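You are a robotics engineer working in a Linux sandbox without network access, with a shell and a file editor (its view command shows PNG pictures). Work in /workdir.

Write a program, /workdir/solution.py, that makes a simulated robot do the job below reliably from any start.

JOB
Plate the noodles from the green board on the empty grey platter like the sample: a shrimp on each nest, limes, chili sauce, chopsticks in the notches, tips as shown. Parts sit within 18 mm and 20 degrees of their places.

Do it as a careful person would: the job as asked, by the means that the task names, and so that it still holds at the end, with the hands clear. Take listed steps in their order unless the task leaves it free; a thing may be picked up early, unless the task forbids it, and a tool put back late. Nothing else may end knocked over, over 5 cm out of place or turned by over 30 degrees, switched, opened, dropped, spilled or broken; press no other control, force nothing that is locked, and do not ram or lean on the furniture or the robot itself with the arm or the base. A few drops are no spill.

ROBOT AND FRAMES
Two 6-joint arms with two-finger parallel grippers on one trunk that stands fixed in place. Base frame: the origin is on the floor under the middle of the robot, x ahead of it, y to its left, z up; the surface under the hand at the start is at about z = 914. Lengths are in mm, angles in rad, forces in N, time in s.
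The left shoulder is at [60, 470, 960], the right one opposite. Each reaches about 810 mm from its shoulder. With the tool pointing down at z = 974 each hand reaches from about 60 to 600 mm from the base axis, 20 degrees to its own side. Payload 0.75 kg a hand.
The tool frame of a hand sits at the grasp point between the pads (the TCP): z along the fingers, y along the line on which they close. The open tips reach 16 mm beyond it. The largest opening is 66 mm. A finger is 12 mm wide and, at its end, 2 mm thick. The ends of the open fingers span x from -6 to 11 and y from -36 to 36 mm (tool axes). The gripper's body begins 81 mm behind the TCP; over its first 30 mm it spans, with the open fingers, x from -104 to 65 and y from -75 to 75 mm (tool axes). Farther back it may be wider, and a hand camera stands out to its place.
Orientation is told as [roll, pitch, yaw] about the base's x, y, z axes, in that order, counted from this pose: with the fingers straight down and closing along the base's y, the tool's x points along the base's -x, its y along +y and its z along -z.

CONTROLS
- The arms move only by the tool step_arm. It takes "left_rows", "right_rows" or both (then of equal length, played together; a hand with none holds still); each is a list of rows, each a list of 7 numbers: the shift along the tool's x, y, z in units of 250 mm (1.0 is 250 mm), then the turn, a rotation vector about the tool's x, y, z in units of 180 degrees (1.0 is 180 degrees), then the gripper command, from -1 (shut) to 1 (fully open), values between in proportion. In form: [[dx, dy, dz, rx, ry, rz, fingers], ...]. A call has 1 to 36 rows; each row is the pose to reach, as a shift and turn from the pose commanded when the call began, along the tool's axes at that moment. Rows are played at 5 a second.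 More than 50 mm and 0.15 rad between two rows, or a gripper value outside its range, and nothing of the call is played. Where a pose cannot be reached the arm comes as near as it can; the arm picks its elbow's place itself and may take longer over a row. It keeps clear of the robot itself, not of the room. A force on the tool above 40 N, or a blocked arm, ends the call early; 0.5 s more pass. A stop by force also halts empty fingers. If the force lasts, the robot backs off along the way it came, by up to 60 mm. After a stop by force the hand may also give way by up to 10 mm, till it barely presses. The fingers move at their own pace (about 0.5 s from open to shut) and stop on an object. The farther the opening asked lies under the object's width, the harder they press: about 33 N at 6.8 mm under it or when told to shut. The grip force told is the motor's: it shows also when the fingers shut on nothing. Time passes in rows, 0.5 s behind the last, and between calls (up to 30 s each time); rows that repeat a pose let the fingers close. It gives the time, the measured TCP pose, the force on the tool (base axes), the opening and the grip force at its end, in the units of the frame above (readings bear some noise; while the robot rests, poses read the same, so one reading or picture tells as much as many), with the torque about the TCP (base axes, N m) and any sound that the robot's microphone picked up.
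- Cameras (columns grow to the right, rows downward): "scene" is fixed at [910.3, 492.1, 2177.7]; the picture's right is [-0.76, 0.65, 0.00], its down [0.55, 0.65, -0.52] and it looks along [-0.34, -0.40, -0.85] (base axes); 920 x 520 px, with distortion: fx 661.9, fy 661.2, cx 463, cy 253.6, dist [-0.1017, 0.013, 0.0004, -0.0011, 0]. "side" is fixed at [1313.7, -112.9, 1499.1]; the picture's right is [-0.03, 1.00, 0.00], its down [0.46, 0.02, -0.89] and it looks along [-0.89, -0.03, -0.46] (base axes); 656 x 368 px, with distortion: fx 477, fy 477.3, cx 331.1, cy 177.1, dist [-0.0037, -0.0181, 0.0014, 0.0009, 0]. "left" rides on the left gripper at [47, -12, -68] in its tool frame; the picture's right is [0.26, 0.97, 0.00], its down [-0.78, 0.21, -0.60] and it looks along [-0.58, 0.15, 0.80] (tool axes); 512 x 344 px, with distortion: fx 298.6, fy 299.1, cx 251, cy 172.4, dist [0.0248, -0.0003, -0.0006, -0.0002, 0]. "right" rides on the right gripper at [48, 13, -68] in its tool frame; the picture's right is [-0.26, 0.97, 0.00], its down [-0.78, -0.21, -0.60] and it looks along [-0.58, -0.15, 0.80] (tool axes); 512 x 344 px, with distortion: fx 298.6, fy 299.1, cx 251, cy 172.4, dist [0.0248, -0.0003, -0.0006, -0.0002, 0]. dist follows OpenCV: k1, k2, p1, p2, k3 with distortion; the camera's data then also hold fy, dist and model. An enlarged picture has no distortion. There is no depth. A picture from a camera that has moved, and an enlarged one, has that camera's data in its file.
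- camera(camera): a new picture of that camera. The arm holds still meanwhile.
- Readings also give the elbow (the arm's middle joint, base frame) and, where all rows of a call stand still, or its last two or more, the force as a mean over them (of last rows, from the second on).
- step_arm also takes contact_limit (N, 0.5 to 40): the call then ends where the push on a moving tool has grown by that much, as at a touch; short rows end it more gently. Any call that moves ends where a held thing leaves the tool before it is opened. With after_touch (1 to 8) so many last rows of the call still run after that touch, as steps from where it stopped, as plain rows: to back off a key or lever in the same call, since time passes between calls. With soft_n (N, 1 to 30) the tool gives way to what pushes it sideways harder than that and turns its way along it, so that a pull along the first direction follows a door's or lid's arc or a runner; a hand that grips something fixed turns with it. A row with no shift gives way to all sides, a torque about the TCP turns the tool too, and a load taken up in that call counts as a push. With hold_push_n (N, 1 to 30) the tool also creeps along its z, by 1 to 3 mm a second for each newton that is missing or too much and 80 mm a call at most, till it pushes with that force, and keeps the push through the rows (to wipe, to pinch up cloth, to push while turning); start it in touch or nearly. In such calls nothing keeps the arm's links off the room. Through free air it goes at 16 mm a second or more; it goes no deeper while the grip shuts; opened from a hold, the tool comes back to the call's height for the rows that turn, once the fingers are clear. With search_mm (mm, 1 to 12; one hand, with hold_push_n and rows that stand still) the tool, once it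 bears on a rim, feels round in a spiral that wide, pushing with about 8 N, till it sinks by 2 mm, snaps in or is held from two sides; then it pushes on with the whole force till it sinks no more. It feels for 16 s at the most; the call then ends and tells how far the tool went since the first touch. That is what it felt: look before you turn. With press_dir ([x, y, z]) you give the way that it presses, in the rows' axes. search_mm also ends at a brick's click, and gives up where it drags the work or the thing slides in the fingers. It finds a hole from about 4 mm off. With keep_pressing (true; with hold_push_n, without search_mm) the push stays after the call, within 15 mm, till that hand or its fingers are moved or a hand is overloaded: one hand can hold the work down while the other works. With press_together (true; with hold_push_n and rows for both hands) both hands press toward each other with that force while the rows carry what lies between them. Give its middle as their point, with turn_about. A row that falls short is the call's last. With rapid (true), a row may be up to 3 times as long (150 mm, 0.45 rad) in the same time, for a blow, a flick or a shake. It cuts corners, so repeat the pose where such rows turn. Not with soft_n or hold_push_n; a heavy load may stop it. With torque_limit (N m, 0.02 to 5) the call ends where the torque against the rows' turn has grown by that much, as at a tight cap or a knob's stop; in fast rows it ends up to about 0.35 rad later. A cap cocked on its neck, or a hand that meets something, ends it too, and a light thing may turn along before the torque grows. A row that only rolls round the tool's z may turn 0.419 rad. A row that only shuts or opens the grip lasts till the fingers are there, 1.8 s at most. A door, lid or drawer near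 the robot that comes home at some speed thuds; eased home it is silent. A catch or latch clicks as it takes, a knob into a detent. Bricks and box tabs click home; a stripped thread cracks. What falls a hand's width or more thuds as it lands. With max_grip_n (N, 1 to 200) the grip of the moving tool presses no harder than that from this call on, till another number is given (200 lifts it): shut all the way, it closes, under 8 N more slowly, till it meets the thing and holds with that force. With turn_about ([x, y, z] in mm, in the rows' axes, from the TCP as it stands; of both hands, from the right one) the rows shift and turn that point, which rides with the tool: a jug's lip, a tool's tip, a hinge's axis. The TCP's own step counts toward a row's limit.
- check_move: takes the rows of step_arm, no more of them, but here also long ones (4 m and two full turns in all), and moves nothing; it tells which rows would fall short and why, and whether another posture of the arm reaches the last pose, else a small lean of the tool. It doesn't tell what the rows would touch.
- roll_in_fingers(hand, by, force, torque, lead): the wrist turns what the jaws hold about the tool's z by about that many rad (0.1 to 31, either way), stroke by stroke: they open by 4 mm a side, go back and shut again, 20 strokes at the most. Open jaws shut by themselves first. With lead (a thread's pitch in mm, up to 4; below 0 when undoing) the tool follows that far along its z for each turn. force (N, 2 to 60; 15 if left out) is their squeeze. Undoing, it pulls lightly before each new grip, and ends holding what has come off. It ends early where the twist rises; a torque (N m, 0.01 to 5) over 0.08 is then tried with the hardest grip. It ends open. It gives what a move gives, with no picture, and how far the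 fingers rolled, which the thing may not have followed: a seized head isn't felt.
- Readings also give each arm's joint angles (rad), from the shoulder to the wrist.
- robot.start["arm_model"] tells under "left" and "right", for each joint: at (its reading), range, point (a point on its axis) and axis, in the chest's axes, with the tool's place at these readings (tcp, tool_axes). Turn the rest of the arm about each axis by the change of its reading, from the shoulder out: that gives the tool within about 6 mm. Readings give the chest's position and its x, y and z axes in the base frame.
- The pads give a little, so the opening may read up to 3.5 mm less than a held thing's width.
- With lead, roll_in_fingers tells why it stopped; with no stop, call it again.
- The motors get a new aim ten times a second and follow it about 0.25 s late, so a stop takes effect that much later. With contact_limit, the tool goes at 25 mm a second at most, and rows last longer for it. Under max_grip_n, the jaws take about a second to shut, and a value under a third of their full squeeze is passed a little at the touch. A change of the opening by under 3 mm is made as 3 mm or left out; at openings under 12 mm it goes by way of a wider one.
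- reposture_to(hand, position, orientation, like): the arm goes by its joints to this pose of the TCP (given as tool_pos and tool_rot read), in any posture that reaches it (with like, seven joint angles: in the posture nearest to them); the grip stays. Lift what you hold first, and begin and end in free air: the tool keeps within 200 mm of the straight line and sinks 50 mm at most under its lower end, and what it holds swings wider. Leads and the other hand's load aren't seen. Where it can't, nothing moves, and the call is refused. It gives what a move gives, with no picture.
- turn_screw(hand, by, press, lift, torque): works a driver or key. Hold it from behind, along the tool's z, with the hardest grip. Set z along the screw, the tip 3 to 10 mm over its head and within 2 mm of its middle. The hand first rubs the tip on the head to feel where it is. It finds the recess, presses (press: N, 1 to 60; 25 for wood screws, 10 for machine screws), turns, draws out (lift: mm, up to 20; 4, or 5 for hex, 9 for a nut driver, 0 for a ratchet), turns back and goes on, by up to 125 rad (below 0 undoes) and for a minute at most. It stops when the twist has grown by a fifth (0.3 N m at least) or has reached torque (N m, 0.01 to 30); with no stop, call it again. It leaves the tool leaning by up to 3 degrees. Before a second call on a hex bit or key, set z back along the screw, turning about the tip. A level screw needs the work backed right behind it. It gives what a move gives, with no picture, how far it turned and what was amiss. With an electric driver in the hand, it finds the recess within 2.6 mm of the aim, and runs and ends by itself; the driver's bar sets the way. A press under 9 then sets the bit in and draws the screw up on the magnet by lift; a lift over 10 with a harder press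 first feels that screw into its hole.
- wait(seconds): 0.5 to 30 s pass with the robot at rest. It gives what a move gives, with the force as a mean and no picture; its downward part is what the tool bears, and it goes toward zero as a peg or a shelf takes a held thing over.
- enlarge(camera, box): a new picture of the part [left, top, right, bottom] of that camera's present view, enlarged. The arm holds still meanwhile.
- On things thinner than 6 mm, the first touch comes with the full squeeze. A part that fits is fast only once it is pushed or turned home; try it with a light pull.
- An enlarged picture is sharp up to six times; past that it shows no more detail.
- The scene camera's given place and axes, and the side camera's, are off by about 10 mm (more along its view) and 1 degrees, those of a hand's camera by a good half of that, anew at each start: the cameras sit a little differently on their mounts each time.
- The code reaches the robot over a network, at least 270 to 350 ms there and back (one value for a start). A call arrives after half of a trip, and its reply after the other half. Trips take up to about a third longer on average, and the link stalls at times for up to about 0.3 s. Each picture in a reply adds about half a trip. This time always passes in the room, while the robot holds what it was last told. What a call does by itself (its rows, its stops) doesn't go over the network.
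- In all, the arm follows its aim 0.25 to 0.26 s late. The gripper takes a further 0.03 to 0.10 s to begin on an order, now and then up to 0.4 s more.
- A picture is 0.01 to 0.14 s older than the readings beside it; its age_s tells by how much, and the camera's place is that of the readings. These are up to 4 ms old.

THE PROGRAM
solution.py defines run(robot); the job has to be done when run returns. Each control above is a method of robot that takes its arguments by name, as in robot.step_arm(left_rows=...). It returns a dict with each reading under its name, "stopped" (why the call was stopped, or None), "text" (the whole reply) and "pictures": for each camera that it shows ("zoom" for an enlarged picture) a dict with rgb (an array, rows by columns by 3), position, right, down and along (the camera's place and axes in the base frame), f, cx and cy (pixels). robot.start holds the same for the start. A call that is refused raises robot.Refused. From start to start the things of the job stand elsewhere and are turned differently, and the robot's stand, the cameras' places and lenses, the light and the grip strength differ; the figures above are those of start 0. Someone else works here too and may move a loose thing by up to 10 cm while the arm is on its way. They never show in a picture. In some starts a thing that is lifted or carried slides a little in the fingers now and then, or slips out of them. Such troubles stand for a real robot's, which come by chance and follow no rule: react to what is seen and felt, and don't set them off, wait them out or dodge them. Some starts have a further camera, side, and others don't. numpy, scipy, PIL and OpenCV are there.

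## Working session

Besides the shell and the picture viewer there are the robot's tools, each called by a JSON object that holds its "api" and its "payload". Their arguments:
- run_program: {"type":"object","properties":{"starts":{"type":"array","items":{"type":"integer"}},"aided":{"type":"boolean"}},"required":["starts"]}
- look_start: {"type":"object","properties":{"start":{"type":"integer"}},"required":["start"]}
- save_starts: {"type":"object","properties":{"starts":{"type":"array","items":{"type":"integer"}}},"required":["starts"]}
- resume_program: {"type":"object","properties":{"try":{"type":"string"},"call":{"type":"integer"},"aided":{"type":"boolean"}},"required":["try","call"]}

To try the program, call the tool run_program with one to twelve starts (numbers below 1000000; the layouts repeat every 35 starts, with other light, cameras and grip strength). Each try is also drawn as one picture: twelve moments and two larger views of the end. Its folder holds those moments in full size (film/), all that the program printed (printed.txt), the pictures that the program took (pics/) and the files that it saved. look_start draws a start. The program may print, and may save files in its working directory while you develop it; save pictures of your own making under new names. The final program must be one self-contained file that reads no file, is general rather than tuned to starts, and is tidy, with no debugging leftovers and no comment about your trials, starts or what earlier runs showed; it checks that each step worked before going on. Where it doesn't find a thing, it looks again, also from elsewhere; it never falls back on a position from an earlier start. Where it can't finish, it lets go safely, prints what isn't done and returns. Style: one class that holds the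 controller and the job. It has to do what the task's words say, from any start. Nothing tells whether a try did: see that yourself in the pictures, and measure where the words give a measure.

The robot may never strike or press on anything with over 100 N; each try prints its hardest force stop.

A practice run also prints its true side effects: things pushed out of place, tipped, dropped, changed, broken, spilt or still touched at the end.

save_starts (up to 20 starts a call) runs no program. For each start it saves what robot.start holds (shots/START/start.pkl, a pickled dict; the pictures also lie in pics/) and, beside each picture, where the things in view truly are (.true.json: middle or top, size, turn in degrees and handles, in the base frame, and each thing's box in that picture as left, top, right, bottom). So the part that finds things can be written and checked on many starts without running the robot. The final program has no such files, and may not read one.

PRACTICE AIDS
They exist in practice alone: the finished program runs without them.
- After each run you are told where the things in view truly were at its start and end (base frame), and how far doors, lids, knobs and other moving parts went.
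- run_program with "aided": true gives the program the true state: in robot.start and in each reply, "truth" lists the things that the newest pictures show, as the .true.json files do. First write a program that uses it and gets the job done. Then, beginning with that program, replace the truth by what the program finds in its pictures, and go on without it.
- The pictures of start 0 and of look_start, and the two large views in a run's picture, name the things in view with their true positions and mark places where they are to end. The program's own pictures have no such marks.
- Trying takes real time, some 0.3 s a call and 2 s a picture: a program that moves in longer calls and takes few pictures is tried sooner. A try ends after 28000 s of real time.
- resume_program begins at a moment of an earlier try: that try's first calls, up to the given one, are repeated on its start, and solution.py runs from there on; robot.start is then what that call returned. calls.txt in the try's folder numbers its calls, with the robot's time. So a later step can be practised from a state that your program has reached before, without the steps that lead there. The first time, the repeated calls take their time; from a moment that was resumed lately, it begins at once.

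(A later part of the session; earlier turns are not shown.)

```bash
cd /workdir; cat src/a_base.py
```

```text
"""Plate noodle nests, shrimps, limes, chili sauce and chopsticks like the sample.

The outlines of the platter, the board and the fingers calibrate the cameras and the arms. Then the
program repeats one round until every place is filled: survey the counter, plan a grip for the next
part, check the part with the hand's camera, carry it over (by way of a free spot where one grip or
one arm does not do) and look at the result. Lengths are in mm and angles in rad.
"""
from itertools import product
from types import SimpleNamespace as Record

import cv2
import numpy as np
from scipy.linalg import null_space
from scipy.spatial import ConvexHull
from scipy.spatial.transform import Rotation

# ------------------------------------------------------------------------------------------ geometry
# Poses are 4 x 4 matrices. These helpers also take stacks of them.

X, Y, Z = np.eye(3)
DOWN = np.diag([-1.0, 1.0, -1.0])


def turn(vector):
    vector = np.asarray(vector, float)
    return Rotation.from_rotvec(vector.reshape(-1, 3)).as_matrix().reshape(*vector.shape, 3)


def about(axis, angle):
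    return turn(np.multiply.outer(angle, axis))


def pose(rotation=np.eye(3), position=np.zeros(3)):
    result = np.zeros(np.broadcast_shapes(np.shape(rotation)[:-2], np.shape(position)[:-1]) + (4, 4))
    result[..., :3, :3], result[..., :3, 3], result[..., 3, 3] = rotation, position, 1
    return result


def inverse(frame):
    back = frame[..., :3, :3].swapaxes(-1, -2)
    return pose(back, -(back @ frame[..., :3, 3:])[..., 0])


def transform(frame, points):
    return points @ frame[..., :3, :3].swapaxes(-1, -2) + frame[..., None, :3, 3]


def twist(step):
    """The pose that six numbers give: a shift and a rotation vector."""
    return pose(turn(step[..., 3:]), step[..., :3])


def difference(start, end):
    """The twist that leads from one pose to another, in the axes of the first."""
    change = inverse(start) @ end
    vectors = Rotation.from_matrix(change[..., :3, :3].reshape(-1, 3, 3)).as_rotvec()
    return np.concatenate([change[..., :3, 3], vectors.reshape(*change.shape[:-2], 3)], -1)


def shifted(frame, shift):
    return pose(frame[..., :3, :3], frame[..., :3, 3] + shift)


def heading(frame):
    return np.arctan2(frame[..., 1, 0] - frame[..., 0, 1], frame[..., 0, 0] + frame[..., 1, 1])


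def lean(frame):
    return np.arccos(np.clip(frame[..., 2, 2], -1, 1))


def wrapped(angle):
    return (angle + np.pi) % (2 * np.pi) - np.pi


def grid(*axes):
    return np.stack(np.meshgrid(*axes, indexing='ij'), -1).reshape(-1, len(axes)).astype(float)


def unit(vectors):
    return vectors / np.linalg.norm(vectors, axis=-1, keepdims=True)


def lookup(image, pixels, mode=cv2.INTER_LINEAR):
    """The image's values at an array of (column, row) pairs."""
    flat = np.atleast_2d(pixels.reshape(-1, *pixels.shape[-2:])).astype(np.float32)
    values = cv2.remap(image, flat, None, mode, borderMode=cv2.BORDER_REPLICATE)
    return values.reshape(pixels.shape[:-1] + image.shape[2:])


# ------------------------------------------------------------------------------------------ the arms

SIDE = {'left': -1, 'right': 1}
UPPER_ARM, FOREARM, HAND = np.array([60.0, 0.0, 300.0]), 300.0, 199.7
JOINT_RANGE = np.array([[-2.0, -1.7, 0.46, -2.0, 0.2, -2.9], [2.0, 1.15, 3.0, 2.0, 2.1, 2.9]])  # for grips
JOINT_STOPS = np.array([[-3.0, -1.78, 0.3, -3.0, 0.1, -3.02], [3.0, 1.2, 3.08, 3.0, 2.17, 3.02]])  # for the way there
STRETCH = 601.0  # farthest that the wrist is taken from the shoulder
JOINT_SCATTER = np.radians([0.08, 0.13, 0.22, 0.09, 0.2, 0.14])  # of the places at which the joints come to rest
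MIDDLE = pose(position=np.array([400, 0, 950]))  # errors of the commanded pose are twists about this point
AIM_SPREAD, AIM_DRIFT = (np.diag(np.repeat(deviations, 3) ** 2) for deviations in ((7, 0.02), (0.4, 1e-4)))


def shoulder(hand):
    return np.array([60.0, -470.0 * SIDE[hand], 960.0])


def tool_of(hand, joints):
    """Forward kinematics. All joints turn about +z or +y here, on both arms."""
    frame = pose(position=shoulder(hand))
    links = (0 * Z, 0 * Z, UPPER_ARM, FOREARM * Z, 0 * Z, 0 * Z)
    for k, (axis, link) in enumerate(zip((Z, Y, Y, Z, Y, Z), links)):
        frame = frame @ pose(about(axis, joints[..., k]), link)
    return frame @ pose(position=HAND * Z)


def wrist_of(hand, tool):
    return tool[..., :3, 3] - HAND * tool[..., :3, 2] - shoulder(hand)


def joints_of(hand, tool):
    """Inverse kinematics, elbow up."""
    wrist, upper = wrist_of(hand, tool), np.linalg.norm(UPPER_ARM)
    span = np.clip(np.linalg.norm(wrist, axis=-1), 20, upper + FOREARM - 0.01)
    bearing = np.arctan2(wrist[..., 1], wrist[..., 0])
    rise = np.arctan2(wrist[..., 2], np.hypot(wrist[..., 0], wrist[..., 1]))
    rise = rise + np.arccos((upper ** 2 + span ** 2 - FOREARM ** 2) / (2 * upper * span))
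    bend = np.arccos((span ** 2 - upper ** 2 - FOREARM ** 2) / (2 * upper * FOREARM))
    lift, pitch = np.arctan2(UPPER_ARM[2], UPPER_ARM[0]) - rise, np.pi / 2 - rise + bend
    rest = about(Y, -pitch) @ about(Z, -bearing) @ tool[..., :3, :3]
    return np.stack([bearing, lift, pitch - lift, np.arctan2(rest[..., 1, 2], rest[..., 0, 2]), lean(rest),
                     np.arctan2(rest[..., 2, 1], -rest[..., 2, 0])], -1)


def slack(hand, joints):
    """How far each joint sags under the arm's weight, and how far friction holds it off that place."""
    out = np.hypot(*wrist_of(hand, tool_of(hand, joints))[:2]) / 1000 - 0.5
    return (np.radians([0, 1.25 + 2.52 * out, 0.48, 0, 0.06, 0]),
            np.radians([0.14, max(0.83 + 1.81 * out, 0.2), 0.35, 0.11, 0.15, 0.15]))


def in_rows(hand, start, end):
    """The way between two sets of joint angles, in steps that are short enough for a row."""
    for count in range(1, 200):
        joints = np.linspace(start, end, count + 1)
        steps = difference(tool_of(hand, joints[:-1]), tool_of(hand, joints[1:]))
        if (np.linalg.norm(steps.reshape(-1, 2, 3), axis=2) < (47, 0.14)).all():
            break
    return joints[1:]


# ------------------------------------------------------------------------------------------ shapes


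def solid(pieces, spacing, part=lambda points, normals: np.zeros(len(points), int)):
    """A shape made of convex pieces, with evenly spread points on its surface, each in a part of it."""
    hulls, rng, samples = [ConvexHull(piece) for piece in pieces], np.random.default_rng(0), []
    for hull in hulls:
        corners = hull.points[hull.simplices]
        areas = np.linalg.norm(np.cross(corners[:, 1] - corners[:, 0], corners[:, 2] - corners[:, 0]), axis=1)
        faces = rng.choice(len(areas), int(20 * hull.area / spacing ** 2) + 1, p=areas / areas.sum())
        points = np.einsum('nk,nkd->nd', rng.dirichlet(np.ones(3), len(faces)), corners[faces])
        depth = np.min([(points @ other.equations[:, :3].T + other.equations[:, 3]).max(1) for other in hulls], 0)
        samples.append(np.c_[points, hull.equations[faces, :3]][depth > -0.1])
    samples = np.vstack(samples)
    cells = np.c_[np.round(samples[:, :3] / spacing), np.round(samples[:, 3:] * 0.75)]
    _, cell, counts = np.unique(cells, axis=0, return_inverse=True, return_counts=True)
    means = np.stack([np.bincount(cell.ravel(), column) for column in samples.T], 1) / counts[:, None]
    points, normals = means[counts > 2, :3], unit(means[counts > 2, 3:])
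    corners = np.vstack([hull.points[hull.vertices] for hull in hulls])
    corners = corners[np.unique(np.round(corners / spacing * 1.5), axis=0, return_index=True)[1]]
    return Record(pieces=pieces, planes=[hull.equations for hull in hulls], points=points, normals=normals,
                  areas=counts[counts > 2] * spacing ** 2 / 20, parts=part(points, normals),
                  skin=np.vstack([points, corners]))


def lathe(radii, heights):
    angles = np.linspace(0, 2 * np.pi, 28, endpoint=False)
    return np.vstack([np.c_[r * np.cos(angles), r * np.sin(angles), 0 * angles + z] for r, z in zip(radii, heights)])


def ball(x, y, z, radius):
    return lathe(radius * np.sin(np.linspace(0.2, 2.94, 8)), radius * np.cos(np.linspace(0.2, 2.94, 8)))[::2] + (x, y, z)


def lime_shape():
    """A 60 degree wedge that lies on a cut face, with its edge along x and its skin toward +y."""
    along, across = grid(np.linspace(0, np.pi, 17), np.linspace(0, np.pi / 3, 6)).T
    points = np.c_[27 * np.cos(along), 24.4 * np.sin(along) * np.cos(across), 24.4 * np.sin(along) * np.sin(across)]
    return solid([points - (0, 12.3, 10.4)], 3.5, lambda points, normals: (normals[:, 1] > 0.05).astype(int))


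def shrimp_shape():
    """A curl that is open toward -y, with its head at +x."""
    joints = [ball(*row) for row in ((15.5, 2.3, 1, 8), (9.6, 8.8, 1, 8.8), (1.3, 12, 1, 8.7), (-8.7, 9.8, 0.8, 7.7),
                                     (-14.2, 3.3, 0.5, 7.2), (-16, -4, 0.5, 5.5), (-14.2, -12.4, 0.5, 3.8))]
    tail = np.vstack([ball(-12.7, -14, 0.7, 4.7), ball(-11.4, -19.6, 0.7, 3.3), ball(-6.4, -12.2, 1, 2.4)])
    return solid([np.vstack(pair) for pair in zip(joints, joints[1:])] + [tail], 3.5,
                 lambda points, normals: (points[:, 1] < -11).astype(int))


def stick_shape():
    """A square chopstick along y, with its bare tip at +y."""
    lengths = np.linspace(-110, 110, 23)
    halves = np.interp(lengths, (-110, 60, 110), (4.1, 3.3, 2.4))
    return solid([np.vstack([grid((-h, h), (y,), (-h, h)) for y, h in zip(lengths, halves)])], 4,
                 lambda points, normals: (points[:, 1] > 60).astype(int))


def board_shape():
    rounding = ball(0, 0, 0, 3.5)
    return solid([np.vstack([rounding + corner for corner in grid((-167, 167), (-121.7, 121.7), (3.5, 6.5))])], 40)


COUNTER = 914.0
FINGER = np.vstack([grid((-2.1, 7.8), (0, 1.8), (16,)), grid((-25, 24), (6.3,), (-48,)), grid((-13, 20.6), (29.8,), (-48,))])
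FINGERS = {side: solid([FINGER * (1, side, 1)], 5) for side in (1, -1)}
TRAYS = {'platter': solid([grid((-160.2, 160.2), (-85, 85), (16.8, 17))], 40), 'board': board_shape()}
TRAY_SIZE = {'platter': (320, 170), 'board': (340, 250)}
PLATTER_FLOOR, PLATTER_RIM, BOARD_TOP, NOTCHES = 6.0, 18.0, 10.0, (108.0, 134.0)

# Each kind of part: its number, its shape about its middle, half its height, whether it is round, and for
# each part of its surface how well each colour speaks for it.
KINDS = {
    'nest': Record(count=3, half=15, round=True, looks=[{'nest': 1, 'shrimp': 0.35, 'flesh': 0.3}],
                   shape=solid([lathe((24.3, 27.9, 28.7, 28.3, 26, 23.9), (-15, -11, -4, 4, 11, 15))], 5)),
    'shrimp': Record(count=3, half=7, round=False, shape=shrimp_shape(),
                     looks=[{'shrimp': 1, 'red': 0.5, 'nest': 0.15}, {'red': 2, 'shrimp': 0.2}]),
    'lime': Record(count=2, half=10.4, round=False, shape=lime_shape(),
                   looks=[{'flesh': 1, 'skin': 0.5}, {'skin': 1, 'flesh': 0.55}]),
    'dish': Record(count=1, half=11, round=True, looks=[{'blue': 1, 'red': 0.3}, {'red': 1, 'blue': 0.8}],
                   shape=solid([lathe((20.6, 24.8, 25.6, 26.5), (-11, -8, -1, 11))], 5,
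                               lambda points, normals: (normals[:, 2] > 0.9).astype(int))),
    'stick': Record(count=2, half=4, round=False, shape=stick_shape(),
                    looks=[{'red': 1, 'shrimp': 0.2}, {'shrimp': 0.9, 'nest': 0.7, 'counter': 0.4}]),
}
for _name, _kind in KINDS.items():
    _kind.play = np.array([5, 5, 0, 0.05, 0, 0.04] if _name == 'stick' else [5, 5, 0, 0.25, 0.25, 0.3])
    _kind.doubt = np.array([2, 3, 2, 0.025, 0.005, 0.025] if _name == 'stick' else [2, 2, 2, 0.09, 0.09, 0.09])

# ------------------------------------------------------------------------------------------ pictures

# A pixel's features are log(R/G), log(G/B) and log(G), all relative to the counter's, and the log of its
# texture. Each colour is a sum of Gaussians: weight, means, deviations, correlation of the first two.
COLOURS = (
    ('counter', 2.28, (0.00, 0.00, 0.00, -4.46), (0.013, 0.026, 0.10, 0.32), 0.56),
    ('counter', 0.69, (-0.01, -0.05, -0.01, -3.91), (0.035, 0.076, 0.21, 0.72), 0.91),
    ('counter', 0.80, (0.07, 0.05, -0.35, -4.10), (0.060, 0.080, 0.35, 0.50), 0.60),
    ('board', 1.97, (-0.40, -0.16, -0.54, -3.86), (0.031, 0.031, 0.16, 0.47), 0.00),
    ('board', 0.30, (-0.38, -0.14, -0.90, -3.50), (0.070, 0.060, 0.30, 0.70), 0.00),
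    ('platter', 1.43, (-0.19, -0.38, -0.20, -4.31), (0.011, 0.021, 0.14, 0.35), 0.31),
    ('platter', 0.57, (-0.18, -0.36, -0.49, -3.33), (0.020, 0.044, 0.27, 0.70), 0.71),
    ('robot', 0.99, (-0.08, -0.21, -1.52, -3.36), (0.047, 0.082, 0.27, 0.62), 0.75),
    ('nest', 0.72, (0.02, 0.31, -0.07, -2.59), (0.038, 0.136, 0.19, 0.52), 0.70),
    ('nest', 0.27, (0.00, 0.33, -0.35, -1.75), (0.100, 0.200, 0.31, 0.47), 0.50),
    ('shrimp', 0.53, (0.07, 0.12, 0.05, -2.14), (0.053, 0.073, 0.17, 0.52), 0.70),
    ('shrimp', 0.46, (0.18, 0.20, -0.46, -1.45), (0.120, 0.137, 0.32, 0.42), 0.71),
    ('skin', 0.50, (-0.57, 0.72, -0.36, -2.38), (0.071, 0.190, 0.23, 0.66), -0.37),
    ('flesh', 0.50, (-0.27, 0.29, -0.03, -2.69), (0.064, 0.179, 0.22, 0.94), -0.07),
    ('blue', 0.22, (-0.31, -0.48, -0.50, -1.17), (0.096, 0.090, 0.27, 0.47), 0.39),
    ('blue', 0.28, (-0.57, -0.48, -0.73, -2.49), (0.156, 0.062, 0.21, 0.80), 0.49),
    ('red', 0.71, (0.50, -0.11, -0.68, -1.46), (0.185, 0.166, 0.29, 0.76), 0.41),
    ('red', 0.29, (0.81, -0.15, -1.41, -0.88), (0.163, 0.089, 0.36, 0.59), 0.34),
)
SURFACES = {'counter': (0, 0, 0), 'board': (-0.40, -0.16, -0.52), 'platter': (-0.19, -0.38, -0.22)}
NEUTRAL = 0.4  # evidence that speaks neither for a part nor against it


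def rays_of(view, pixels):
    return np.concatenate([(pixels - view.centre) / view.f, np.ones_like(pixels[..., :1])], -1)


def project(view, points):
    """Pixels of points that are given in the camera's frame."""
    return points[..., :2] / np.maximum(points[..., 2:], 1e-3) * view.f + view.centre


def white_balance(features, white):
    """The counter's colour: the offset that best explains these pixels as counter, board or platter."""
    offsets = features[:, None, :3] - np.array(list(SURFACES.values()))
    for width in (0.12, 0.08, 0.05, 0.04, 0.03, 0.03):
        weights = np.exp(-0.5 * (((offsets - white) / (width, width, 0.3)) ** 2).sum(-1))
        white = (np.einsum('nk,nkc->c', weights, offsets) + 5 * white) / (weights.sum() + 5)
    return white


def develop(picture, white):
    """A picture without distortion, with its features and the chance of each colour at each pixel."""
    rgb, f, centre = picture['rgb'], picture['f'], np.array([picture['cx'], picture['cy']])
    height, width = rgb.shape[:2]
    lens, ideal = ([[f, 0, centre[0]], [0, fy, centre[1]], [0, 0, 1]] for fy in (picture.get('fy', f), f))
    source = cv2.initUndistortRectifyMap(np.array(lens), np.array(picture.get('dist', [0.0] * 5)), None,
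                                         np.array(ideal), (width, height), cv2.CV_32FC2)[0]
    axes = Rotation.from_matrix(np.array([picture[name] for name in ('right', 'down', 'along')]).T).as_matrix()
    view = Record(f=f, centre=centre, told=pose(axes, picture['position']),
                  hidden=((source < 2) | (source > (width - 3, height - 3))).any(-1))
    logs = np.log(cv2.GaussianBlur(lookup(rgb.astype(np.float32), source), (0, 0), 0.9) + 6)
    colour = np.dstack([logs[..., 0] - logs[..., 1], logs[..., 1] - logs[..., 2], logs[..., 1]])
    rays = rays_of(view, np.indices((width, height)).T.astype(np.float32)) @ axes.T
    depth = (view.told[2, 3] - COUNTER - 10) / np.maximum(-rays[..., 2], 0.1)
    spots = view.told[:2, 3] + rays[::8, ::8, :2] * depth[::8, ::8, None]
    view.white = white_balance(colour[::8, ::8][(np.abs(spots - (450, 150)) < (170, 650)).all(-1)], white)
    colour -= view.white.astype(np.float32)
    slope = sum(gain * cv2.Sobel(colour[..., k], -1, d, 1 - d, scale=1 / 8) ** 2
                for k, gain in ((0, 9), (2, 1)) for d in (0, 1))
    texture = np.log(cv2.medianBlur(np.sqrt(slope), 5) * np.sqrt(f / depth).astype(np.float32) + 0.004)
    channels, view.chance = [*cv2.split(colour), texture], {}
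    for name, weight, means, deviations, link in COLOURS:
        a, b, light, rough = ((channel - m) / d for channel, m, d in zip(channels, means, deviations))
        distance = (a - link * b) ** 2 / (1 - link ** 2) + b * b + light * light + rough * rough
        peak = float(weight / np.prod(deviations) / np.sqrt(1 - link ** 2))
        view.chance[name] = view.chance.get(name, 0) + peak * np.exp(-0.5 * np.minimum(distance, 80))
    total = sum(view.chance.values()) + 0.003
    view.chance = {name: density / total for name, density in view.chance.items()}
    view.colour = colour * np.array([1, 1, 0.5], np.float32)
    return view


def silhouette(view, shape, placed, margin=0):
    """The pixels that a shape covers; placed is its pose in the camera's frame."""
    mask = np.zeros(view.hidden.shape, np.uint8)
    for piece in shape.pieces:
        points = transform(placed, piece)
        if (points[:, 2] > 8).sum() > 2:
            hull = cv2.convexHull(np.round(8 * project(view, points[points[:, 2] > 8])).astype(np.int32))
            cv2.fillConvexPoly(mask, hull, 1, shift=3)
            if margin:
                cv2.polylines(mask, [hull], True, 1, 2 * margin, shift=3)
    return mask > 0


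def outline(view, shape, placed, hidden, spacing):
    """Points along the visible outline of a shape, in its own frame, and their outward normals in the picture."""
    eye, points, normals = inverse(placed)[:3, 3], [], []
    for piece, planes in zip(shape.pieces, shape.planes):
        axis, rays = -planes[np.argmax(planes @ np.append(eye, 1)), :3], piece - eye
        flat = rays @ null_space([axis]) / np.maximum(rays @ axis, 1e-3)[:, None]
        corners = piece[cv2.convexHull(flat.astype(np.float32), returnPoints=False)[:, 0]]
        sides = np.roll(corners, -1, 0) - corners
        across = np.cross(sides, unit(corners + sides / 2 - eye))
        ends = np.append(0, np.cumsum(np.linalg.norm(across, axis=1)))
        side, share = np.divmod(np.interp(np.arange(spacing / 2, ends[-1], spacing), ends, np.arange(len(ends))), 1)
        side = side.astype(int)
        points.append(corners[side] + share[:, None] * sides[side])
        normals.append(across[side] * np.sign((across[side] * (points[-1] - piece.mean(0))).sum(1))[:, None])
    points, normals = np.vstack(points), unit(np.vstack(normals) @ placed[:2, :3].T)
    seen = transform(placed, points)
    if len(shape.pieces) > 1:
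        hidden = hidden | silhouette(view, shape, placed)
    covered = lookup(hidden.view(np.uint8), project(view, seen) + 2 * normals, cv2.INTER_NEAREST)
    keep = (seen[:, 2] > 10) & (covered == 0)
    return points[keep], normals[keep]


def find_edges(view, evidence, pixels, normals, reach, band):
    """Along each normal, the offset to the colour step where the evidence ends, and how clear that is (0 to 1)."""
    offsets = np.arange(-reach - band - 2, reach + band + 3)
    lines, at = pixels[:, None] + offsets[:, None] * normals[:, None], np.arange(band + 2, len(offsets) - band - 2)
    colour, sums = lookup(view.colour, lines), np.cumsum(lookup(evidence, lines), 1)
    step = np.linalg.norm(colour[:, at + 1] + colour[:, at + 2] - colour[:, at - 1] - colour[:, at - 2], axis=2) / 2
    ending = (sums[:, at - 2] - sums[:, at - 2 - band] - sums[:, at + 1 + band] + sums[:, at + 1]) / band
    peak = np.pad((step[:, 1:-1] >= step[:, :-2]) & (step[:, 1:-1] > step[:, 2:]), ((0, 0), (1, 1)))
    peak &= lookup(view.hidden.view(np.uint8), lines[:, at], cv2.INTER_NEAREST) == 0
    clear = peak * np.minimum(step / 0.15, 1) * np.clip(1.5 * ending, 0.1, 1)
    best = ((clear + 0.2 * peak * step) * np.exp(-(offsets[at] / reach) ** 2)).argmax(1).clip(1, len(at) - 2)
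    before, top, after = (step[np.arange(len(best)), best + k] for k in (-1, 0, 1))
    fine = np.clip(0.5 * (before - after) / np.minimum(before - 2 * top + after, -1e-6), -1, 1)
    return offsets[at][best] + fine, clear[np.arange(len(best)), best]


def fit_outlines(sights, mean, spread, reaches):
    """Update a Gaussian estimate so that shapes lie on their outlines in pictures. Gives its new mean and covariance.

    A sight has a view, a shape, its evidence picture, a mask of what hides it, a spacing, and place: the shape's
    pose in the camera's frame for a state. It gets share: how much of its outline was found (nan if none is in view).
    """
    state, prior = mean.copy(), np.linalg.inv(spread)
    slopes = [difference(sight.place(mean), sight.place(mean + 1e-5 * np.eye(len(mean)))) / 1e-5 for sight in sights]
    for reach in reaches:
        information, pull = prior.copy(), prior @ (mean - state)
        for sight, slope in zip(sights, slopes):
            view, placed, sight.share = sight.view, sight.place(state), np.nan
            points, normals = outline(view, sight.shape, placed, sight.hidden, sight.spacing)
            if len(points) < 8:
                continue
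            seen = transform(placed, points)
            scale = view.f / seen[:, 2]
            pixel_reach = int(np.clip(reach * np.median(scale), 3, 90))
            offsets, clear = find_edges(view, sight.evidence, project(view, seen), normals, pixel_reach,
                                        int(np.clip(2 * np.median(scale), 2, 6)))
            push = np.c_[normals, -(normals * seen[:, :2]).sum(1) / seen[:, 2]] @ placed[:3, :3] * scale[:, None]
            jacobian = np.c_[push, np.cross(points, push)] @ slope.T
            noise = max(pixel_reach / 3, 0.9)
            weights = clear / (1 + (offsets / noise) ** 2)
            sight.share = np.mean(weights > 0.25)
            sight.debug = points, normals, offsets / scale, clear
            weights = weights / noise ** 2 / max(3, len(points) / 25)
            information += jacobian.T @ (weights[:, None] * jacobian)
            pull += jacobian.T @ (weights * offsets)
        state += np.linalg.solve(information, pull)
    return state, np.linalg.inv(information)


def evidence_for(view, kind, hidden):
    """One picture for each part of the kind's surface."""
    layers = np.dstack([sum(gain * view.chance[name] for name, gain in look.items()) for look in KINDS[kind].looks])
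    layers[hidden] = NEUTRAL
    return layers


def agreement(view, kind, evidence, placed):
    """For poses in the camera's frame: the area (square pixels) that speaks for the part, and its whole area."""
    shape = KINDS[kind].shape
    seen = transform(placed.astype(np.float32), shape.points.astype(np.float32))
    facing = -np.einsum('...d,...d', seen, shape.normals @ placed[..., :3, :3].swapaxes(-1, -2))
    areas = np.maximum(facing, 0) * shape.areas * view.f ** 2 / np.maximum(seen[..., 2], 50) ** 3
    found = lookup(evidence, project(view, seen))[..., np.arange(len(shape.parts)), shape.parts]
    return (areas * (found - NEUTRAL)).sum(-1), areas.sum(-1)


def climb(judge, starts, spread, rounds, rng):
    """Random search from each start. judge gives corrected poses and their values."""
    best, top = judge(starts)
    for k in range(rounds):
        steps = rng.normal(size=(len(best), 40, 6)) * rng.uniform(0, 1.4, (len(best), 40, 6)) * spread * 0.78 ** k
        tried, values = judge(pose(best[:, None, :3, :3] @ turn(steps[..., 3:]), best[:, None, :3, 3] + steps[..., :3]))
        rows, winners = np.arange(len(best)), values.argmax(1)
        better = values[rows, winners] > top
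        best[better], top[better] = tried[rows, winners][better], values[rows, winners][better]
    return best[top.argmax()], top.max()


# ------------------------------------------------------------------------------------------ the counter from above

MAP_ORIGIN, MAP_SIZE = np.array([220.0, -480.0]), (500, 1180)  # one pixel is one mm
SURROUNDINGS = 120.0  # height allowed for the sample, the stove and what else stands round the work


def relief(name):
    """Heights of a tray over the counter, in a picture about its middle with two pixels to the mm."""
    u, v = np.meshgrid(np.arange(-360, 361) / 2, np.arange(-270, 271) / 2)
    length, width = TRAY_SIZE[name]
    if name == 'board':
        rests = (np.abs(np.abs(u + 40) - 65) < 6) & (np.abs(v + 73) < 37)
        heights = np.where(rests, BOARD_TOP + 14, BOARD_TOP)
    else:
        notch = np.clip(PLATTER_RIM + 2 * (np.abs(u[..., None] - NOTCHES).min(-1) - 6.5), PLATTER_RIM - 4, PLATTER_RIM)
        heights = np.where((np.abs(u) < length / 2 - 6) & (np.abs(v) < width / 2 - 6), PLATTER_FLOOR, notch)
    return np.where((np.abs(u) <= length / 2) & (np.abs(v) <= width / 2), heights, 0).astype(np.float32)


RELIEFS = {name: relief(name) for name in TRAYS}


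def height_at(heights, points):
    return lookup(heights, points[..., :2] - MAP_ORIGIN, cv2.INTER_NEAREST)


def lowered(shape, poses, heights):
    """The poses moved up or down until the shape just touches the ground."""
    points = transform(poses, shape.skin)
    return shifted(poses, (height_at(heights, points) - points[..., 2]).max(-1)[..., None] * Z)


def with_things(heights, things, margin=0):
    """The height map with these things standing on it, each wider by a margin."""
    pieces = [transform(thing.pose, piece) for thing in things for piece in KINDS[thing.kind].shape.pieces]
    tops = np.zeros_like(heights)
    for points in sorted(pieces, key=lambda points: points[:, 2].max()):
        hull, top = cv2.convexHull(np.round(points[:, :2] - MAP_ORIGIN).astype(np.int32)), float(points[:, 2].max())
        cv2.polylines(cv2.fillConvexPoly(tops, hull, top), [hull], True, top, max(2 * margin, 1))
    return np.maximum(heights, tops)


def grown(heights, margin):
    """The height map with all that stands out made wider by a margin."""
    square = cv2.dilate(heights, np.ones((margin // 2 * 2 + 1,) * 2, np.uint8))
    return cv2.dilate(square, cv2.getStructuringElement(cv2.MORPH_CROSS, (3, 3)), iterations=margin - margin // 2)


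def from_above(view, image, height, step):
    """A picture laid on the map at a height (one number, or a map with that step)."""
    spots = grid(np.arange(0, MAP_SIZE[1], step), np.arange(0, MAP_SIZE[0], step))[:, ::-1] + MAP_ORIGIN
    spots = spots.reshape(-1, len(range(0, MAP_SIZE[0], step)), 2)
    points = np.dstack([spots, np.broadcast_to(height, spots.shape[:2])])
    return lookup(image, project(view, transform(inverse(view.pose), points))), spots
```

```bash
cd /workdir; cat src/a_grip.py src/b_see.py
```

```text
# ------------------------------------------------------------------------------------------ grips and places

OPEN, TIP = 66.0, np.array([2.85, 0.0, 16.0])
FLOOR_GAP = 1.2  # the fingers as modelled touch a surface from this far


def finger_points():
    """Points on the finger on the +y side, with y counted from the face of its tip."""
    sections = []
    for back in (0, 3, 6, 10, 14, 19, 25, 32, 40, 50, 64, 78):
        low, high, inner, outer = (np.interp(back, (0, 64), ends) for ends in ((-2.1, -25), (7.8, 25), (0, 6.3), (1.8, 30)))
        sections.append(grid(np.linspace(low, high, 3), (inner, outer), (16 - back,)))
    return np.vstack(sections)


FINGER_POINTS = finger_points()
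BODY_POINTS = np.vstack([grid((-25, 0, 25), np.linspace(-75, 75, 9), (-76, -100)), grid((45, 65), (-27, -9, 9, 27), (-76, -105)),
                         grid(np.linspace(-120, -40, 5), (-22, 0, 22), (-97, -140))])


def fingers_at(tools, openings, points=FINGER_POINTS):
    """The points of both fingers for stacks of tool poses and openings."""
    aside = tools[..., None, :3, 1] * np.asarray(openings)[..., None, None] / 2
    return np.concatenate([transform(tools, points * (1, side, 1)) + side * aside for side in (1, -1)], -2)


def grip_table(kind, *groups):
    """The ways to hold a part, as tool poses in its frame, from groups of sites, tilts and variants.

    A site is the point between the pads, the bearing of the closing line from y, the width there and a cost. The
    tool tilts about the closing line. A variant is how far the tips reach past the site, how high they stay over
    the part's underside at least, how far the closing line sways from level, and a cost. Angles are in degrees.
    The variants of one grip make a family.
    """
    families = [(*site, flip, tilt, variants) for sites, tilts, variants in groups
                for site, flip, tilt in product(sites, (0, 180), tilts)]
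    rows = np.array([(*family[:-1], *variant, k) for k, family in enumerate(families) for variant in family[-1]])
    bearing, width, site_cost, flip, tilt, depth, least, sway, variant_cost, family = rows[:, 3:].T
    axes = about(Z, np.radians(bearing)) @ about(X, np.radians(sway)) @ about(Y, np.radians(tilt))
    tools = pose(axes @ DOWN @ about(Z, np.radians(flip)), rows[:, :3]) @ pose(position=np.outer(depth, Z) - TIP)
    shape, openings = KINDS[kind].shape, np.minimum(width + 12, OPEN)
    height = fingers_at(tools, openings)[..., 2].min(1) - shape.skin[:, 2].min()
    tools = shifted(tools, np.outer(np.maximum(least - height, 0), Z))
    points = fingers_at(tools, openings, FINGER_POINTS[:42])
    gaps = np.min([(points @ planes[:, :3].T + planes[:, 3]).max(-1) for planes in shape.planes], (0, 2))
    table = dict(tools=tools, widths=width, openings=openings, costs=site_cost + variant_cost, families=family,
                 clears_floor=np.maximum(height, least) > FLOOR_GAP)
    return Record(**{name: column[gaps > 1.5] for name, column in table.items()})


def turn_table(axis, degrees, cost):
    """Turns that a part may be given; cost is that of the largest."""
    angles = np.radians(degrees)
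    return Record(poses=pose(about(axis, angles)), costs=cost * (angles / max(np.abs(angles).max(), 1e-9)) ** 2)


TILTS = range(-48, 49, 8)
GRIPS = {
    'nest': grip_table('nest', ([(0, 0, -2, 0, 57, 0)], TILTS, [(7, 3, 0, 0), (3, 3, 0, 0.6)])),
    'dish': grip_table('dish', ([(0, 0, 1, 0, 51.5, 0)], TILTS, [(7, 3, 0, 0), (3, 3, 0, 0.6)])),
    # A wedge holds only when it is taken at its very bottom: across, with the finger at its skin a little lower
    # than the other, or from end to end, close to its edge.
    'lime': grip_table('lime', ([(0, 1, -15, 0, 21.5, 0)], TILTS,
                                [(0, 1.3, -7, 0), (0, -2, -12, 0.6), (0, 3, -6, 2.5), (0, 5, -5, 4.5)]),
                       *(([(0, y, -15, 90, 52, 3)], tilts, [(0, 1.3, 0, 0), (0, -2, 0, 0.3), (0, 3.5, 0, 1.5)])
                         for y, tilts in ((1.5, TILTS[:3]), (-1.3, TILTS[3:9]), (-4.5, TILTS[9:11]), (-7, TILTS[11:])))),
    'shrimp': grip_table('shrimp', ([(1, 2.8, 1, 88, 44, 0), (1, -0.6, 1, 101, 44, 0.1), (3.5, 6, 1, 73, 41, 0.5),
                                     (-1.7, 3.2, 1, 117, 43, 0.3), (0.7, -3.2, 1, 143, 47, 1.5)], TILTS,
                                    [(5, 2.5, 0, 0), (3, 4, 0, 0.3), (5, 2.5, -6, 0.5), (5, 2.5, 6, 0.5)]),
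                         ([(1.3, 12, 1, 0, 18, 2.5)], TILTS, [(3, 4, 0, 0)])),
    'stick': grip_table('stick', ([(0, y, 0, 90, 7.4, cost) for y, cost in ((-10, 0), (-35, 0.5), (15, 0.5), (-55, 1.5))],
                                  TILTS, [(5, -9, 0, 0), (2, -9, 0, 0.2), (2, 1.3, 0, 0.5)])),
}
GRIP_FORCE = {'nest': 4, 'shrimp': 4.5, 'lime': 9, 'dish': 12, 'stick': 25}
NO_TURN, ANY_TURN = turn_table(Z, [0], 0), turn_table(Z, range(-180, 180, 12), 0)
LEEWAY = {'nest': ANY_TURN, 'dish': ANY_TURN, 'shrimp': turn_table(Z, (-7, 0, 7), 0.6), 'lime': turn_table(Z, (-7, 0, 7), 0.6),
          'stick': turn_table(Y, range(-30, 31, 10), 1.5)}

# The sample, in the platter's frame (x toward the notches), in the order of the task: kind, x, y and turn in degrees.
SAMPLE = (*(('nest', x, 35.5, 0) for x in (31, -42.5, -116)), *(('shrimp', x, 36.5, 20) for x in (31, -42.5, -116)),
          ('lime', -40.5, -42, 0), ('lime', -112.5, -42, 0), ('dish', 40, -41, 0), *(('stick', x, -3.5, 0) for x in NOTCHES))


# The calibration is one vector. Each entry: its prior deviations.
CALIBRATION = {
    'scene': (12, 12, 20, 0.018, 0.018, 0.018),
    'platter': (25, 25, 0.08), 'board': (25, 25, 0.08),
    **{(hand, 'joints'): (0.012, 0.004, 0.005, 0.045, 0.035, 0.05) for hand in SIDE},
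    **{(hand, 'base'): (5, 4, 1) for hand in SIDE},
    **{(hand, 'tool'): (0.8, 0.5, 0.5) for hand in SIDE},
    **{(hand, 'eye'): (4, 4, 7, 0.006, 0.006, 0.006) for hand in SIDE},
    **{(camera, 'shake'): (0.4, 0.4, 0.4, 0.002, 0.002, 0.002) for camera in ('scene', *SIDE)},
}
SLOT = {name: slice(end - len(CALIBRATION[name]), end)
        for name, end in zip(CALIBRATION, np.cumsum([len(entry) for entry in CALIBRATION.values()]))}
RELAY_COST = 2.0


class Plater:
    """The controller and the job."""

    def __init__(self, robot):
        self.robot, self.readings, self.rng = robot, robot.start, np.random.default_rng(0)
        self.spread = np.diag(np.concatenate(list(CALIBRATION.values())) ** 2.0)
        self.state = np.zeros(len(self.spread))
        self.white = {camera: np.array([0.2, 0.35, 5.0]) for camera in ('scene', *SIDE)}
        self.mount = {hand: inverse(self.read_tool(hand)) @ develop(robot.start['pictures'][hand], self.white[hand]).told
                      for hand in SIDE}
        self.scene_mount = develop(robot.start['pictures']['scene'], self.white['scene']).told
        self.aim = {hand: joints_of(hand, self.read_tool(hand)) for hand in SIDE}
        self.grip, self.aim_spread = dict.fromkeys(SIDE, 1.0), dict.fromkeys(SIDE, AIM_SPREAD)
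        self.things, self.held, self.failed_grips, self.notch_vote = [], None, [], 0.0
        self.map_ground()

    # -------------------------------------------------------------------------------------- where things are

    def read_tool(self, hand):
        axes = Rotation.from_euler('xyz', self.readings[hand + '_tool_rot']).as_matrix() @ DOWN
        return pose(axes, self.readings[hand + '_tool_pos'])

    def true_tool(self, hand, joints, state):
        tool = tool_of(hand, joints + state[..., SLOT[hand, 'joints']]) @ self.flange(hand, state)
        return shifted(tool, state[..., SLOT[hand, 'base']])

    @staticmethod
    def flange(hand, state):
        return pose(position=state[..., SLOT[hand, 'tool']]) @ twist(state[..., SLOT[hand, 'shake']])

    def tool(self, hand):
        """Where the tool truly is."""
        return self.true_tool(hand, joints_of(hand, self.read_tool(hand)), self.state)

    def joints_for(self, hand, tool):
        """The joint readings at which the tool is truly at this pose."""
        tool = shifted(tool, -self.state[SLOT[hand, 'base']]) @ inverse(self.flange(hand, self.state))
        return joints_of(hand, tool) - self.state[SLOT[hand, 'joints']]

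    def eye(self, hand, state):
        return self.mount[hand] @ twist(state[..., SLOT[hand, 'eye']])

    def camera(self, view, state):
        if view.name == 'scene':
            return view.told @ twist(state[..., SLOT['scene']] + state[..., SLOT['scene', 'shake']])
        joints = joints_of(view.name, view.told @ inverse(self.mount[view.name]))
        return self.true_tool(view.name, joints, state) @ self.eye(view.name, state)

    def tray(self, name, state=None):
        place = (self.state if state is None else state)[..., SLOT[name]]
        return pose(about(Z, place[..., 2]), place * (1, 1, 0) + COUNTER * Z)

    def nearest_tray(self, thing):
        return min(TRAYS, key=lambda name: (np.abs((inverse(self.tray(name)) @ thing.pose)[:2, 3]) - np.array(TRAY_SIZE[name]) / 2).max())

    def forget(self, name, value=0.0):
        slot = SLOT[name]
        self.state[slot], self.spread[slot], self.spread[:, slot] = value, 0, 0
        self.spread[slot, slot] = np.diag(np.square(CALIBRATION[name]))

    def map_ground(self):
        self.ground = np.full(MAP_SIZE[::-1], COUNTER, np.float32)
        for name, heights in RELIEFS.items():
            back = 2 * (inverse(self.tray(name)) @ pose(position=np.append(MAP_ORIGIN, 0)))[:2, [0, 1, 3]]
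            back[:, 2] += np.array(heights.shape[::-1]) // 2
            laid = cv2.warpAffine(heights, back, MAP_SIZE, flags=cv2.INTER_NEAREST | cv2.WARP_INVERSE_MAP)
            self.ground = np.maximum(self.ground, COUNTER + laid)
        self.wider_ground = {margin: grown(self.ground, margin) for margin in (2, 6, 14)}
        x, y = np.meshgrid(*(np.arange(size) + origin for size, origin in zip(MAP_SIZE, MAP_ORIGIN)))
        foreign = (x > 700) | (y < self.tray('platter')[1, 3] - 175) | (y > self.tray('board')[1, 3] + 290)
        self.wider_ground[14][foreign] = COUNTER + SURROUNDINGS

    def support(self, kind):
        """The height map that a part of this kind can lie on."""
        return with_things(self.ground, [thing for thing in self.things if kind == 'shrimp' and thing.kind == 'nest'])

    # -------------------------------------------------------------------------------------- seeing

    def picture(self, camera, points=None):
        """A new view; of the scene camera enlarged so that it just shows these points."""
        if points is None:
            picture = self.robot.camera(camera=camera)['pictures'][camera]
        else:
            lens = self.robot.start['pictures'][camera]
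            seen = transform(inverse(self.scene_mount @ twist(self.state[SLOT['scene']])), points)
            flat = seen[:, :2] / seen[:, 2:]
            pixels = flat * (1 + lens['dist'][0] * (flat ** 2).sum(1, keepdims=True)) * lens['f'] + (lens['cx'], lens['cy'])
            whole = np.array(lens['rgb'].shape[1::-1])
            size = whole * np.clip((np.ptp(pixels, axis=0) / whole).max(), 1 / 6, 1)
            corner = np.clip((pixels.min(0) + pixels.max(0) - size) / 2, 0, whole - size)
            picture = self.robot.enlarge(camera=camera, box=[int(v) for v in (*corner, *(corner + size))])['pictures']['zoom']
        view = develop(picture, self.white[camera])
        view.name, self.white[camera] = camera, view.white
        self.forget((camera, 'shake'))
        view.pose, view.frame = self.camera(view, self.state), view.hidden
        if camera in SIDE:
            view.opening = self.readings[camera + '_gripper_width']
            self.hide_fingers(view)
        return view

    def finger_sights(self, view):
        return [Record(view=view, shape=shape, evidence=view.chance['robot'], hidden=view.frame, spacing=1,
                       place=lambda state, y=side * view.opening / 2: inverse(self.eye(view.name, state)) @ pose(position=y * Y))
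                for side, shape in FINGERS.items()]

    def hide_fingers(self, view):
        view.hidden = view.frame.copy()
        for sight in self.finger_sights(view):
            view.hidden |= silhouette(view, sight.shape, sight.place(self.state), 4)

    def fit_fingers(self, view, reaches):
        """Find the place of a hand's camera on the hand."""
        view.hidden, sights = view.frame, self.finger_sights(view)
        state, spread = fit_outlines(sights, self.state, self.spread, reaches)
        found = all(sight.share > 0.5 for sight in sights)
        if found:
            self.state, self.spread = state, spread
        self.hide_fingers(view)
        return found

    def find_tray(self, view, name):
        """Find a tray anew, as a rectangle of its colour and size. The sample's platter shows less of the colour."""
        chance, spots = from_above(view, view.chance[name], COUNTER + 12, 2)
        mask = ((chance > 0.5) & (spots[..., 0] > 265)).astype(np.uint8)
        count, labels = cv2.connectedComponents(cv2.morphologyEx(mask, cv2.MORPH_OPEN, np.ones((3, 3), np.uint8)))
        old, found = self.state[SLOT[name]].copy(), []
        for label in range(1, count):
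            inside = spots[labels == label].astype(np.float32)
            middle, size, angle = cv2.minAreaRect(inside)
            if np.abs(np.array(sorted(size)[::-1]) - TRAY_SIZE[name]).max() < 45:
                turned = wrapped(2 * (np.radians(angle + 90 * (size[0] < size[1])) - old[2])) / 2
                found.append((np.linalg.norm(middle - old[:2]) if old.any() else -len(inside), (*middle, old[2] + turned)))
        if found:
            riders = [thing for thing in self.things if self.nearest_tray(thing) == name]
            before = self.tray(name)
            self.forget(name, min(found)[1])
            for thing in riders:
                thing.pose = self.tray(name) @ inverse(before) @ thing.pose
            self.map_ground()
        return bool(found)

    def cover(self, view, things, margin=3):
        hidden = view.hidden.copy()
        for thing in things:
            hidden |= silhouette(view, KINDS[thing.kind].shape, inverse(view.pose) @ thing.pose, margin)
        return hidden

    def tray_sights(self, view):
        """The platter is seen by the top of its rim, the board together with its dark sides."""
        hidden = self.cover(view, self.things + [self.held] * bool(self.held))
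        evidence = {name: np.exp(-((view.colour[..., :2] - np.float32(SURFACES[name][:2])) ** 2).sum(-1) / 0.013)
                    for name in TRAYS}
        evidence['board'] = np.clip(-5 * view.colour[..., 2] - 1.75, evidence['board'], 1)
        return [Record(name=name, view=view, shape=shape, hidden=hidden, spacing=4, evidence=evidence[name],
                       place=lambda state, name=name: inverse(self.camera(view, state)) @ self.tray(name, state))
                for name, shape in TRAYS.items()]

    def fit_trays(self, views, reaches):
        """Refine the calibration on the trays' outlines. Gives the sights that do not match."""
        sights = [sight for view in views for sight in self.tray_sights(view)]
        state, spread = fit_outlines(sights, self.state, self.spread, reaches)
        wrong = [sight for sight in sights if sight.share < 0.4]
        self.sights = sights
        if wrong:
            state, spread = fit_outlines([sight for sight in sights if sight.share >= 0.4], self.state, self.spread, reaches)
        for thing in self.things:
            nearest = self.nearest_tray(thing)
            thing.pose = self.tray(nearest, state) @ inverse(self.tray(nearest)) @ thing.pose
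        self.state, self.spread = state, spread
        for view in views:
            view.pose = self.camera(view, state)
        self.map_ground()
        return wrong

    def orient_board(self, view):
        """Turn the board's frame so that its rests lie under the red chopsticks."""
        strip = grid(np.arange(-130, 20, 2), np.arange(-105, -40), (BOARD_TOP + 18,))
        placed = inverse(view.pose) @ self.tray('board')
        here, opposite = (lookup(view.chance['red'], project(view, transform(placed, strip * (k, k, 1)))).sum() for k in (1, -1))
        if opposite > here:
            self.state[SLOT['board']][2] += np.pi
            self.map_ground()

    def weigh_notches(self, view):
        """Add to the vote on which end of the platter has the notches: there the rim's brightness varies."""
        rims = np.array([grid(end * np.arange(96, 147), side * np.array([80.5, 82, 83.5]), (17,))
                         for end in (1, -1) for side in (1, -1)])
        pixels = project(view, transform(inverse(view.pose) @ self.tray('platter'), rims))
        if not lookup(self.cover(view, self.things).view(np.uint8), pixels, cv2.INTER_NEAREST).any():
            light = lookup(view.colour, pixels)[..., 2].reshape(2, 2, -1, 3)
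            variation = np.abs(light[:, :, 3:] - light[:, :, :-3]).mean((1, 2, 3))
            self.notch_vote += np.log(variation[0] / variation[1])

    def judge(self, view, kind, hidden, near):
        """A function that lays poses of a part down and tells how well they match the picture."""
        evidence, heights, back = evidence_for(view, kind, hidden), self.support(kind), inverse(view.pose)
        area = agreement(view, kind, evidence, back @ near)[1].mean() * (1 - NEUTRAL)

        def judge(poses):
            poses = lowered(KINDS[kind].shape, poses, heights)
            rise = poses[..., 2, 3] - near[..., 2, 3].mean()
            return poses, agreement(view, kind, evidence, back @ poses)[0] / area - 0.015 * rise
        return judge

    def quality(self, view, thing, hidden):
        """The share of a thing that is in view, and how well that share matches (1 is best)."""
        placed = inverse(view.pose) @ thing.pose
        evidence = evidence_for(view, thing.kind, hidden)
        match, area = agreement(view, thing.kind, evidence, placed)
        evidence[~hidden] = NEUTRAL + 1
        visible = agreement(view, thing.kind, evidence, placed)[0]
        return visible / area, match / max(visible, 1e-6) / (1 - NEUTRAL)

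    def seat(self, thing):
        """Lay a thing level on its support where it cannot be leaning, or hardly is. Gives whether it lies level."""
        shape, heights = KINDS[thing.kind].shape, self.support(thing.kind)
        level = lowered(shape, pose(about(Z, heading(thing.pose)), thing.pose[:3, 3]), heights)
        even = np.ptp(height_at(heights, transform(level, shape.skin * (1.1, 1.1, 1)))) < 1
        offset = np.abs((transform(level, shape.skin) - transform(thing.pose, shape.skin))[:, 2]).max()
        if offset < (12 if even else 4):
            thing.pose = level
        return thing.pose is level

    def polish(self, view, thing, hidden):
        """Fit a thing's outline."""
        level = thing is not self.held and self.seat(thing)
        kind, placed = KINDS[thing.kind], inverse(view.pose) @ thing.pose
        evidence = np.minimum(evidence_for(view, thing.kind, view.frame).max(-1), 1)
        sight = Record(view=view, shape=kind.shape, evidence=evidence, hidden=hidden, spacing=2,
                       place=lambda step: placed @ twist(step))
        doubt = kind.doubt * ((1, 1, 0.2, 0.2, 0.2, 1) if level else 1)
        step = fit_outlines([sight], np.zeros(6), np.diag(doubt ** 2), (3, 3, 2, 2, 1.5, 1.2))[0]
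        thing.edge = sight.share
        if sight.share > 0.35:
            thing.pose = thing.pose @ twist(step)
            if level:
                self.seat(thing)

    def in_front(self, view, thing):
        distance = [np.linalg.norm(other.pose[:3, 3] - view.pose[:3, 3]) - 2 * other.pose[2, 3]
                    for other in (thing, *self.things)]
        nearer = [other for other, d in zip(self.things, distance[1:]) if d < distance[0] and other is not thing]
        return nearer + [self.held] * bool(self.held)

    def track(self, view, focus):
        """Refine the things that this view shows well, and the one in focus. Drop those that are no longer there."""
        for thing in list(self.things):
            hidden = self.cover(view, self.in_front(view, thing))
            visible, match = self.quality(view, thing, hidden)
            needed = 0.3 if view.name == 'scene' or thing is focus else 0.85
            if visible < needed or np.linalg.norm(thing.pose[:3, 3] - view.pose[:3, 3]) > view.f / 0.8:
                continue
            judge = self.judge(view, thing.kind, hidden, thing.pose)
            moved = Record(kind=thing.kind, pose=climb(judge, thing.pose[None], KINDS[thing.kind].play * 0.6, 7, self.rng)[0])
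            new_visible, new_match = self.quality(view, moved, hidden)
            if new_match * new_visible > match * visible + 0.08:
                thing.pose, match = moved.pose, new_match
            thing.match = match
            if match < (0.25 if thing.kind == 'nest' else 0.5):
                self.things = [other for other in self.things if other is not thing]
            else:
                self.polish(view, thing, hidden)

    def detect(self, view):
        """Look for the parts that are not known yet."""
        for name, kind in KINDS.items():
            for attempt in range(kind.count + 2):
                if sum(thing.kind == name for thing in self.things + [self.held] * bool(self.held)) == kind.count:
                    break
                others = [thing for thing in self.things if not (name == 'shrimp' and thing.kind == 'nest')]
                hidden = self.cover(view, others + [self.held] * bool(self.held), 1)
                if attempt == 0:
                    guesses = self.guesses(view, name, hidden)
                starts = next(guesses, None)
                if starts is None:
                    break
                judge = self.judge(view, name, hidden, starts)
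                found = climb(judge, starts, kind.play, 12, self.rng)[0]
                thing = Record(kind=name, pose=found)
                visible, thing.match = self.quality(view, thing, hidden)
                if visible > 0.5 and thing.match > 0.7:
                    self.polish(view, thing, self.cover(view, self.in_front(view, thing)))
                    self.things.append(thing)

    def guesses(self, view, name, hidden):
        """Yield groups of starting poses, one for each likely place of a part, from its outline as seen from above."""
        kind, heights = KINDS[name], self.support(name)[::2, ::2]
        evidence = evidence_for(view, name, hidden)[..., 0] * ~hidden
        if name == 'shrimp':
            evidence += view.chance['red'] * ~hidden
        elif name != 'stick':
            evidence = evidence_for(view, name, hidden).max(-1) * ~hidden
        above, spots = from_above(view, evidence, heights + kind.half, 2)
        above[self.out_of_bounds(spots)] = 0
        above[np.linalg.norm(spots - view.pose[:2, 3], axis=-1) > view.f / 0.6] = 0
        angles, size = np.linspace(0, 2 * np.pi, 90 if name == 'stick' else 1, endpoint=False), 57 if name == 'stick' else 16
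        responses = []
        for angle in angles:
            points = kind.shape.points[kind.shape.parts == 0] if name == 'stick' else kind.shape.points
            template = np.zeros((2 * size + 1,) * 2, np.float32)
            hull = cv2.convexHull(np.round((points @ about(Z, angle).T)[:, :2] / 2 + size).astype(np.int32))
            cv2.fillConvexPoly(template, hull, 1)
            responses.append(cv2.filter2D(above, -1, template / template.sum(), borderType=cv2.BORDER_CONSTANT))
        response, angle_at = np.max(responses, 0), angles[np.argmax(responses, 0)]
        while response.max() > 0.3:
            at = np.unravel_index(response.argmax(), response.shape)
            spot, angle = np.append(spots[at], heights[at] + kind.half), angle_at[at]
            local = (spots - spots[at]) @ about(Z, angle)[:2, :2]
            response[np.linalg.norm(local / ((12, 130) if name == 'stick' else 36), axis=-1) < 1] = 0
            if name == 'stick':
                yield pose(about(Z, np.array([angle, angle + np.pi])), spot - np.outer((0, 50), about(Z, angle)[:, 1]))
            else:
                yield pose(about(Z, np.linspace(0, 2 * np.pi, 2 if kind.round else 8, endpoint=False)), spot)

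    def out_of_bounds(self, spots):
        """Spots that belong to the sample, the stove or the robot."""
        platter = np.abs(transform(inverse(self.tray('platter')), np.dstack([spots, spots[..., :1]]))[..., :2])
        beyond = spots[..., 1] < self.tray('platter')[1, 3] - 130
        return (spots[..., 0] < 262) | (spots[..., 0] > 690) | beyond & (platter > (175, 100)).any(-1)

    def observe(self, view, focus=None):
        """Learn all that a view shows. Gives the names of the trays that are not where they were."""
        for name in TRAYS:
            self.spread[SLOT[name], SLOT[name]] += np.diag(np.square([0.4, 0.4, 0.002]))
        moved = [sight.name for sight in self.fit_trays([view], (4, 3, 2, 1.5))]
        if not moved or view.name != 'scene':
            self.track(view, focus)
            self.detect(view)
        return moved
```

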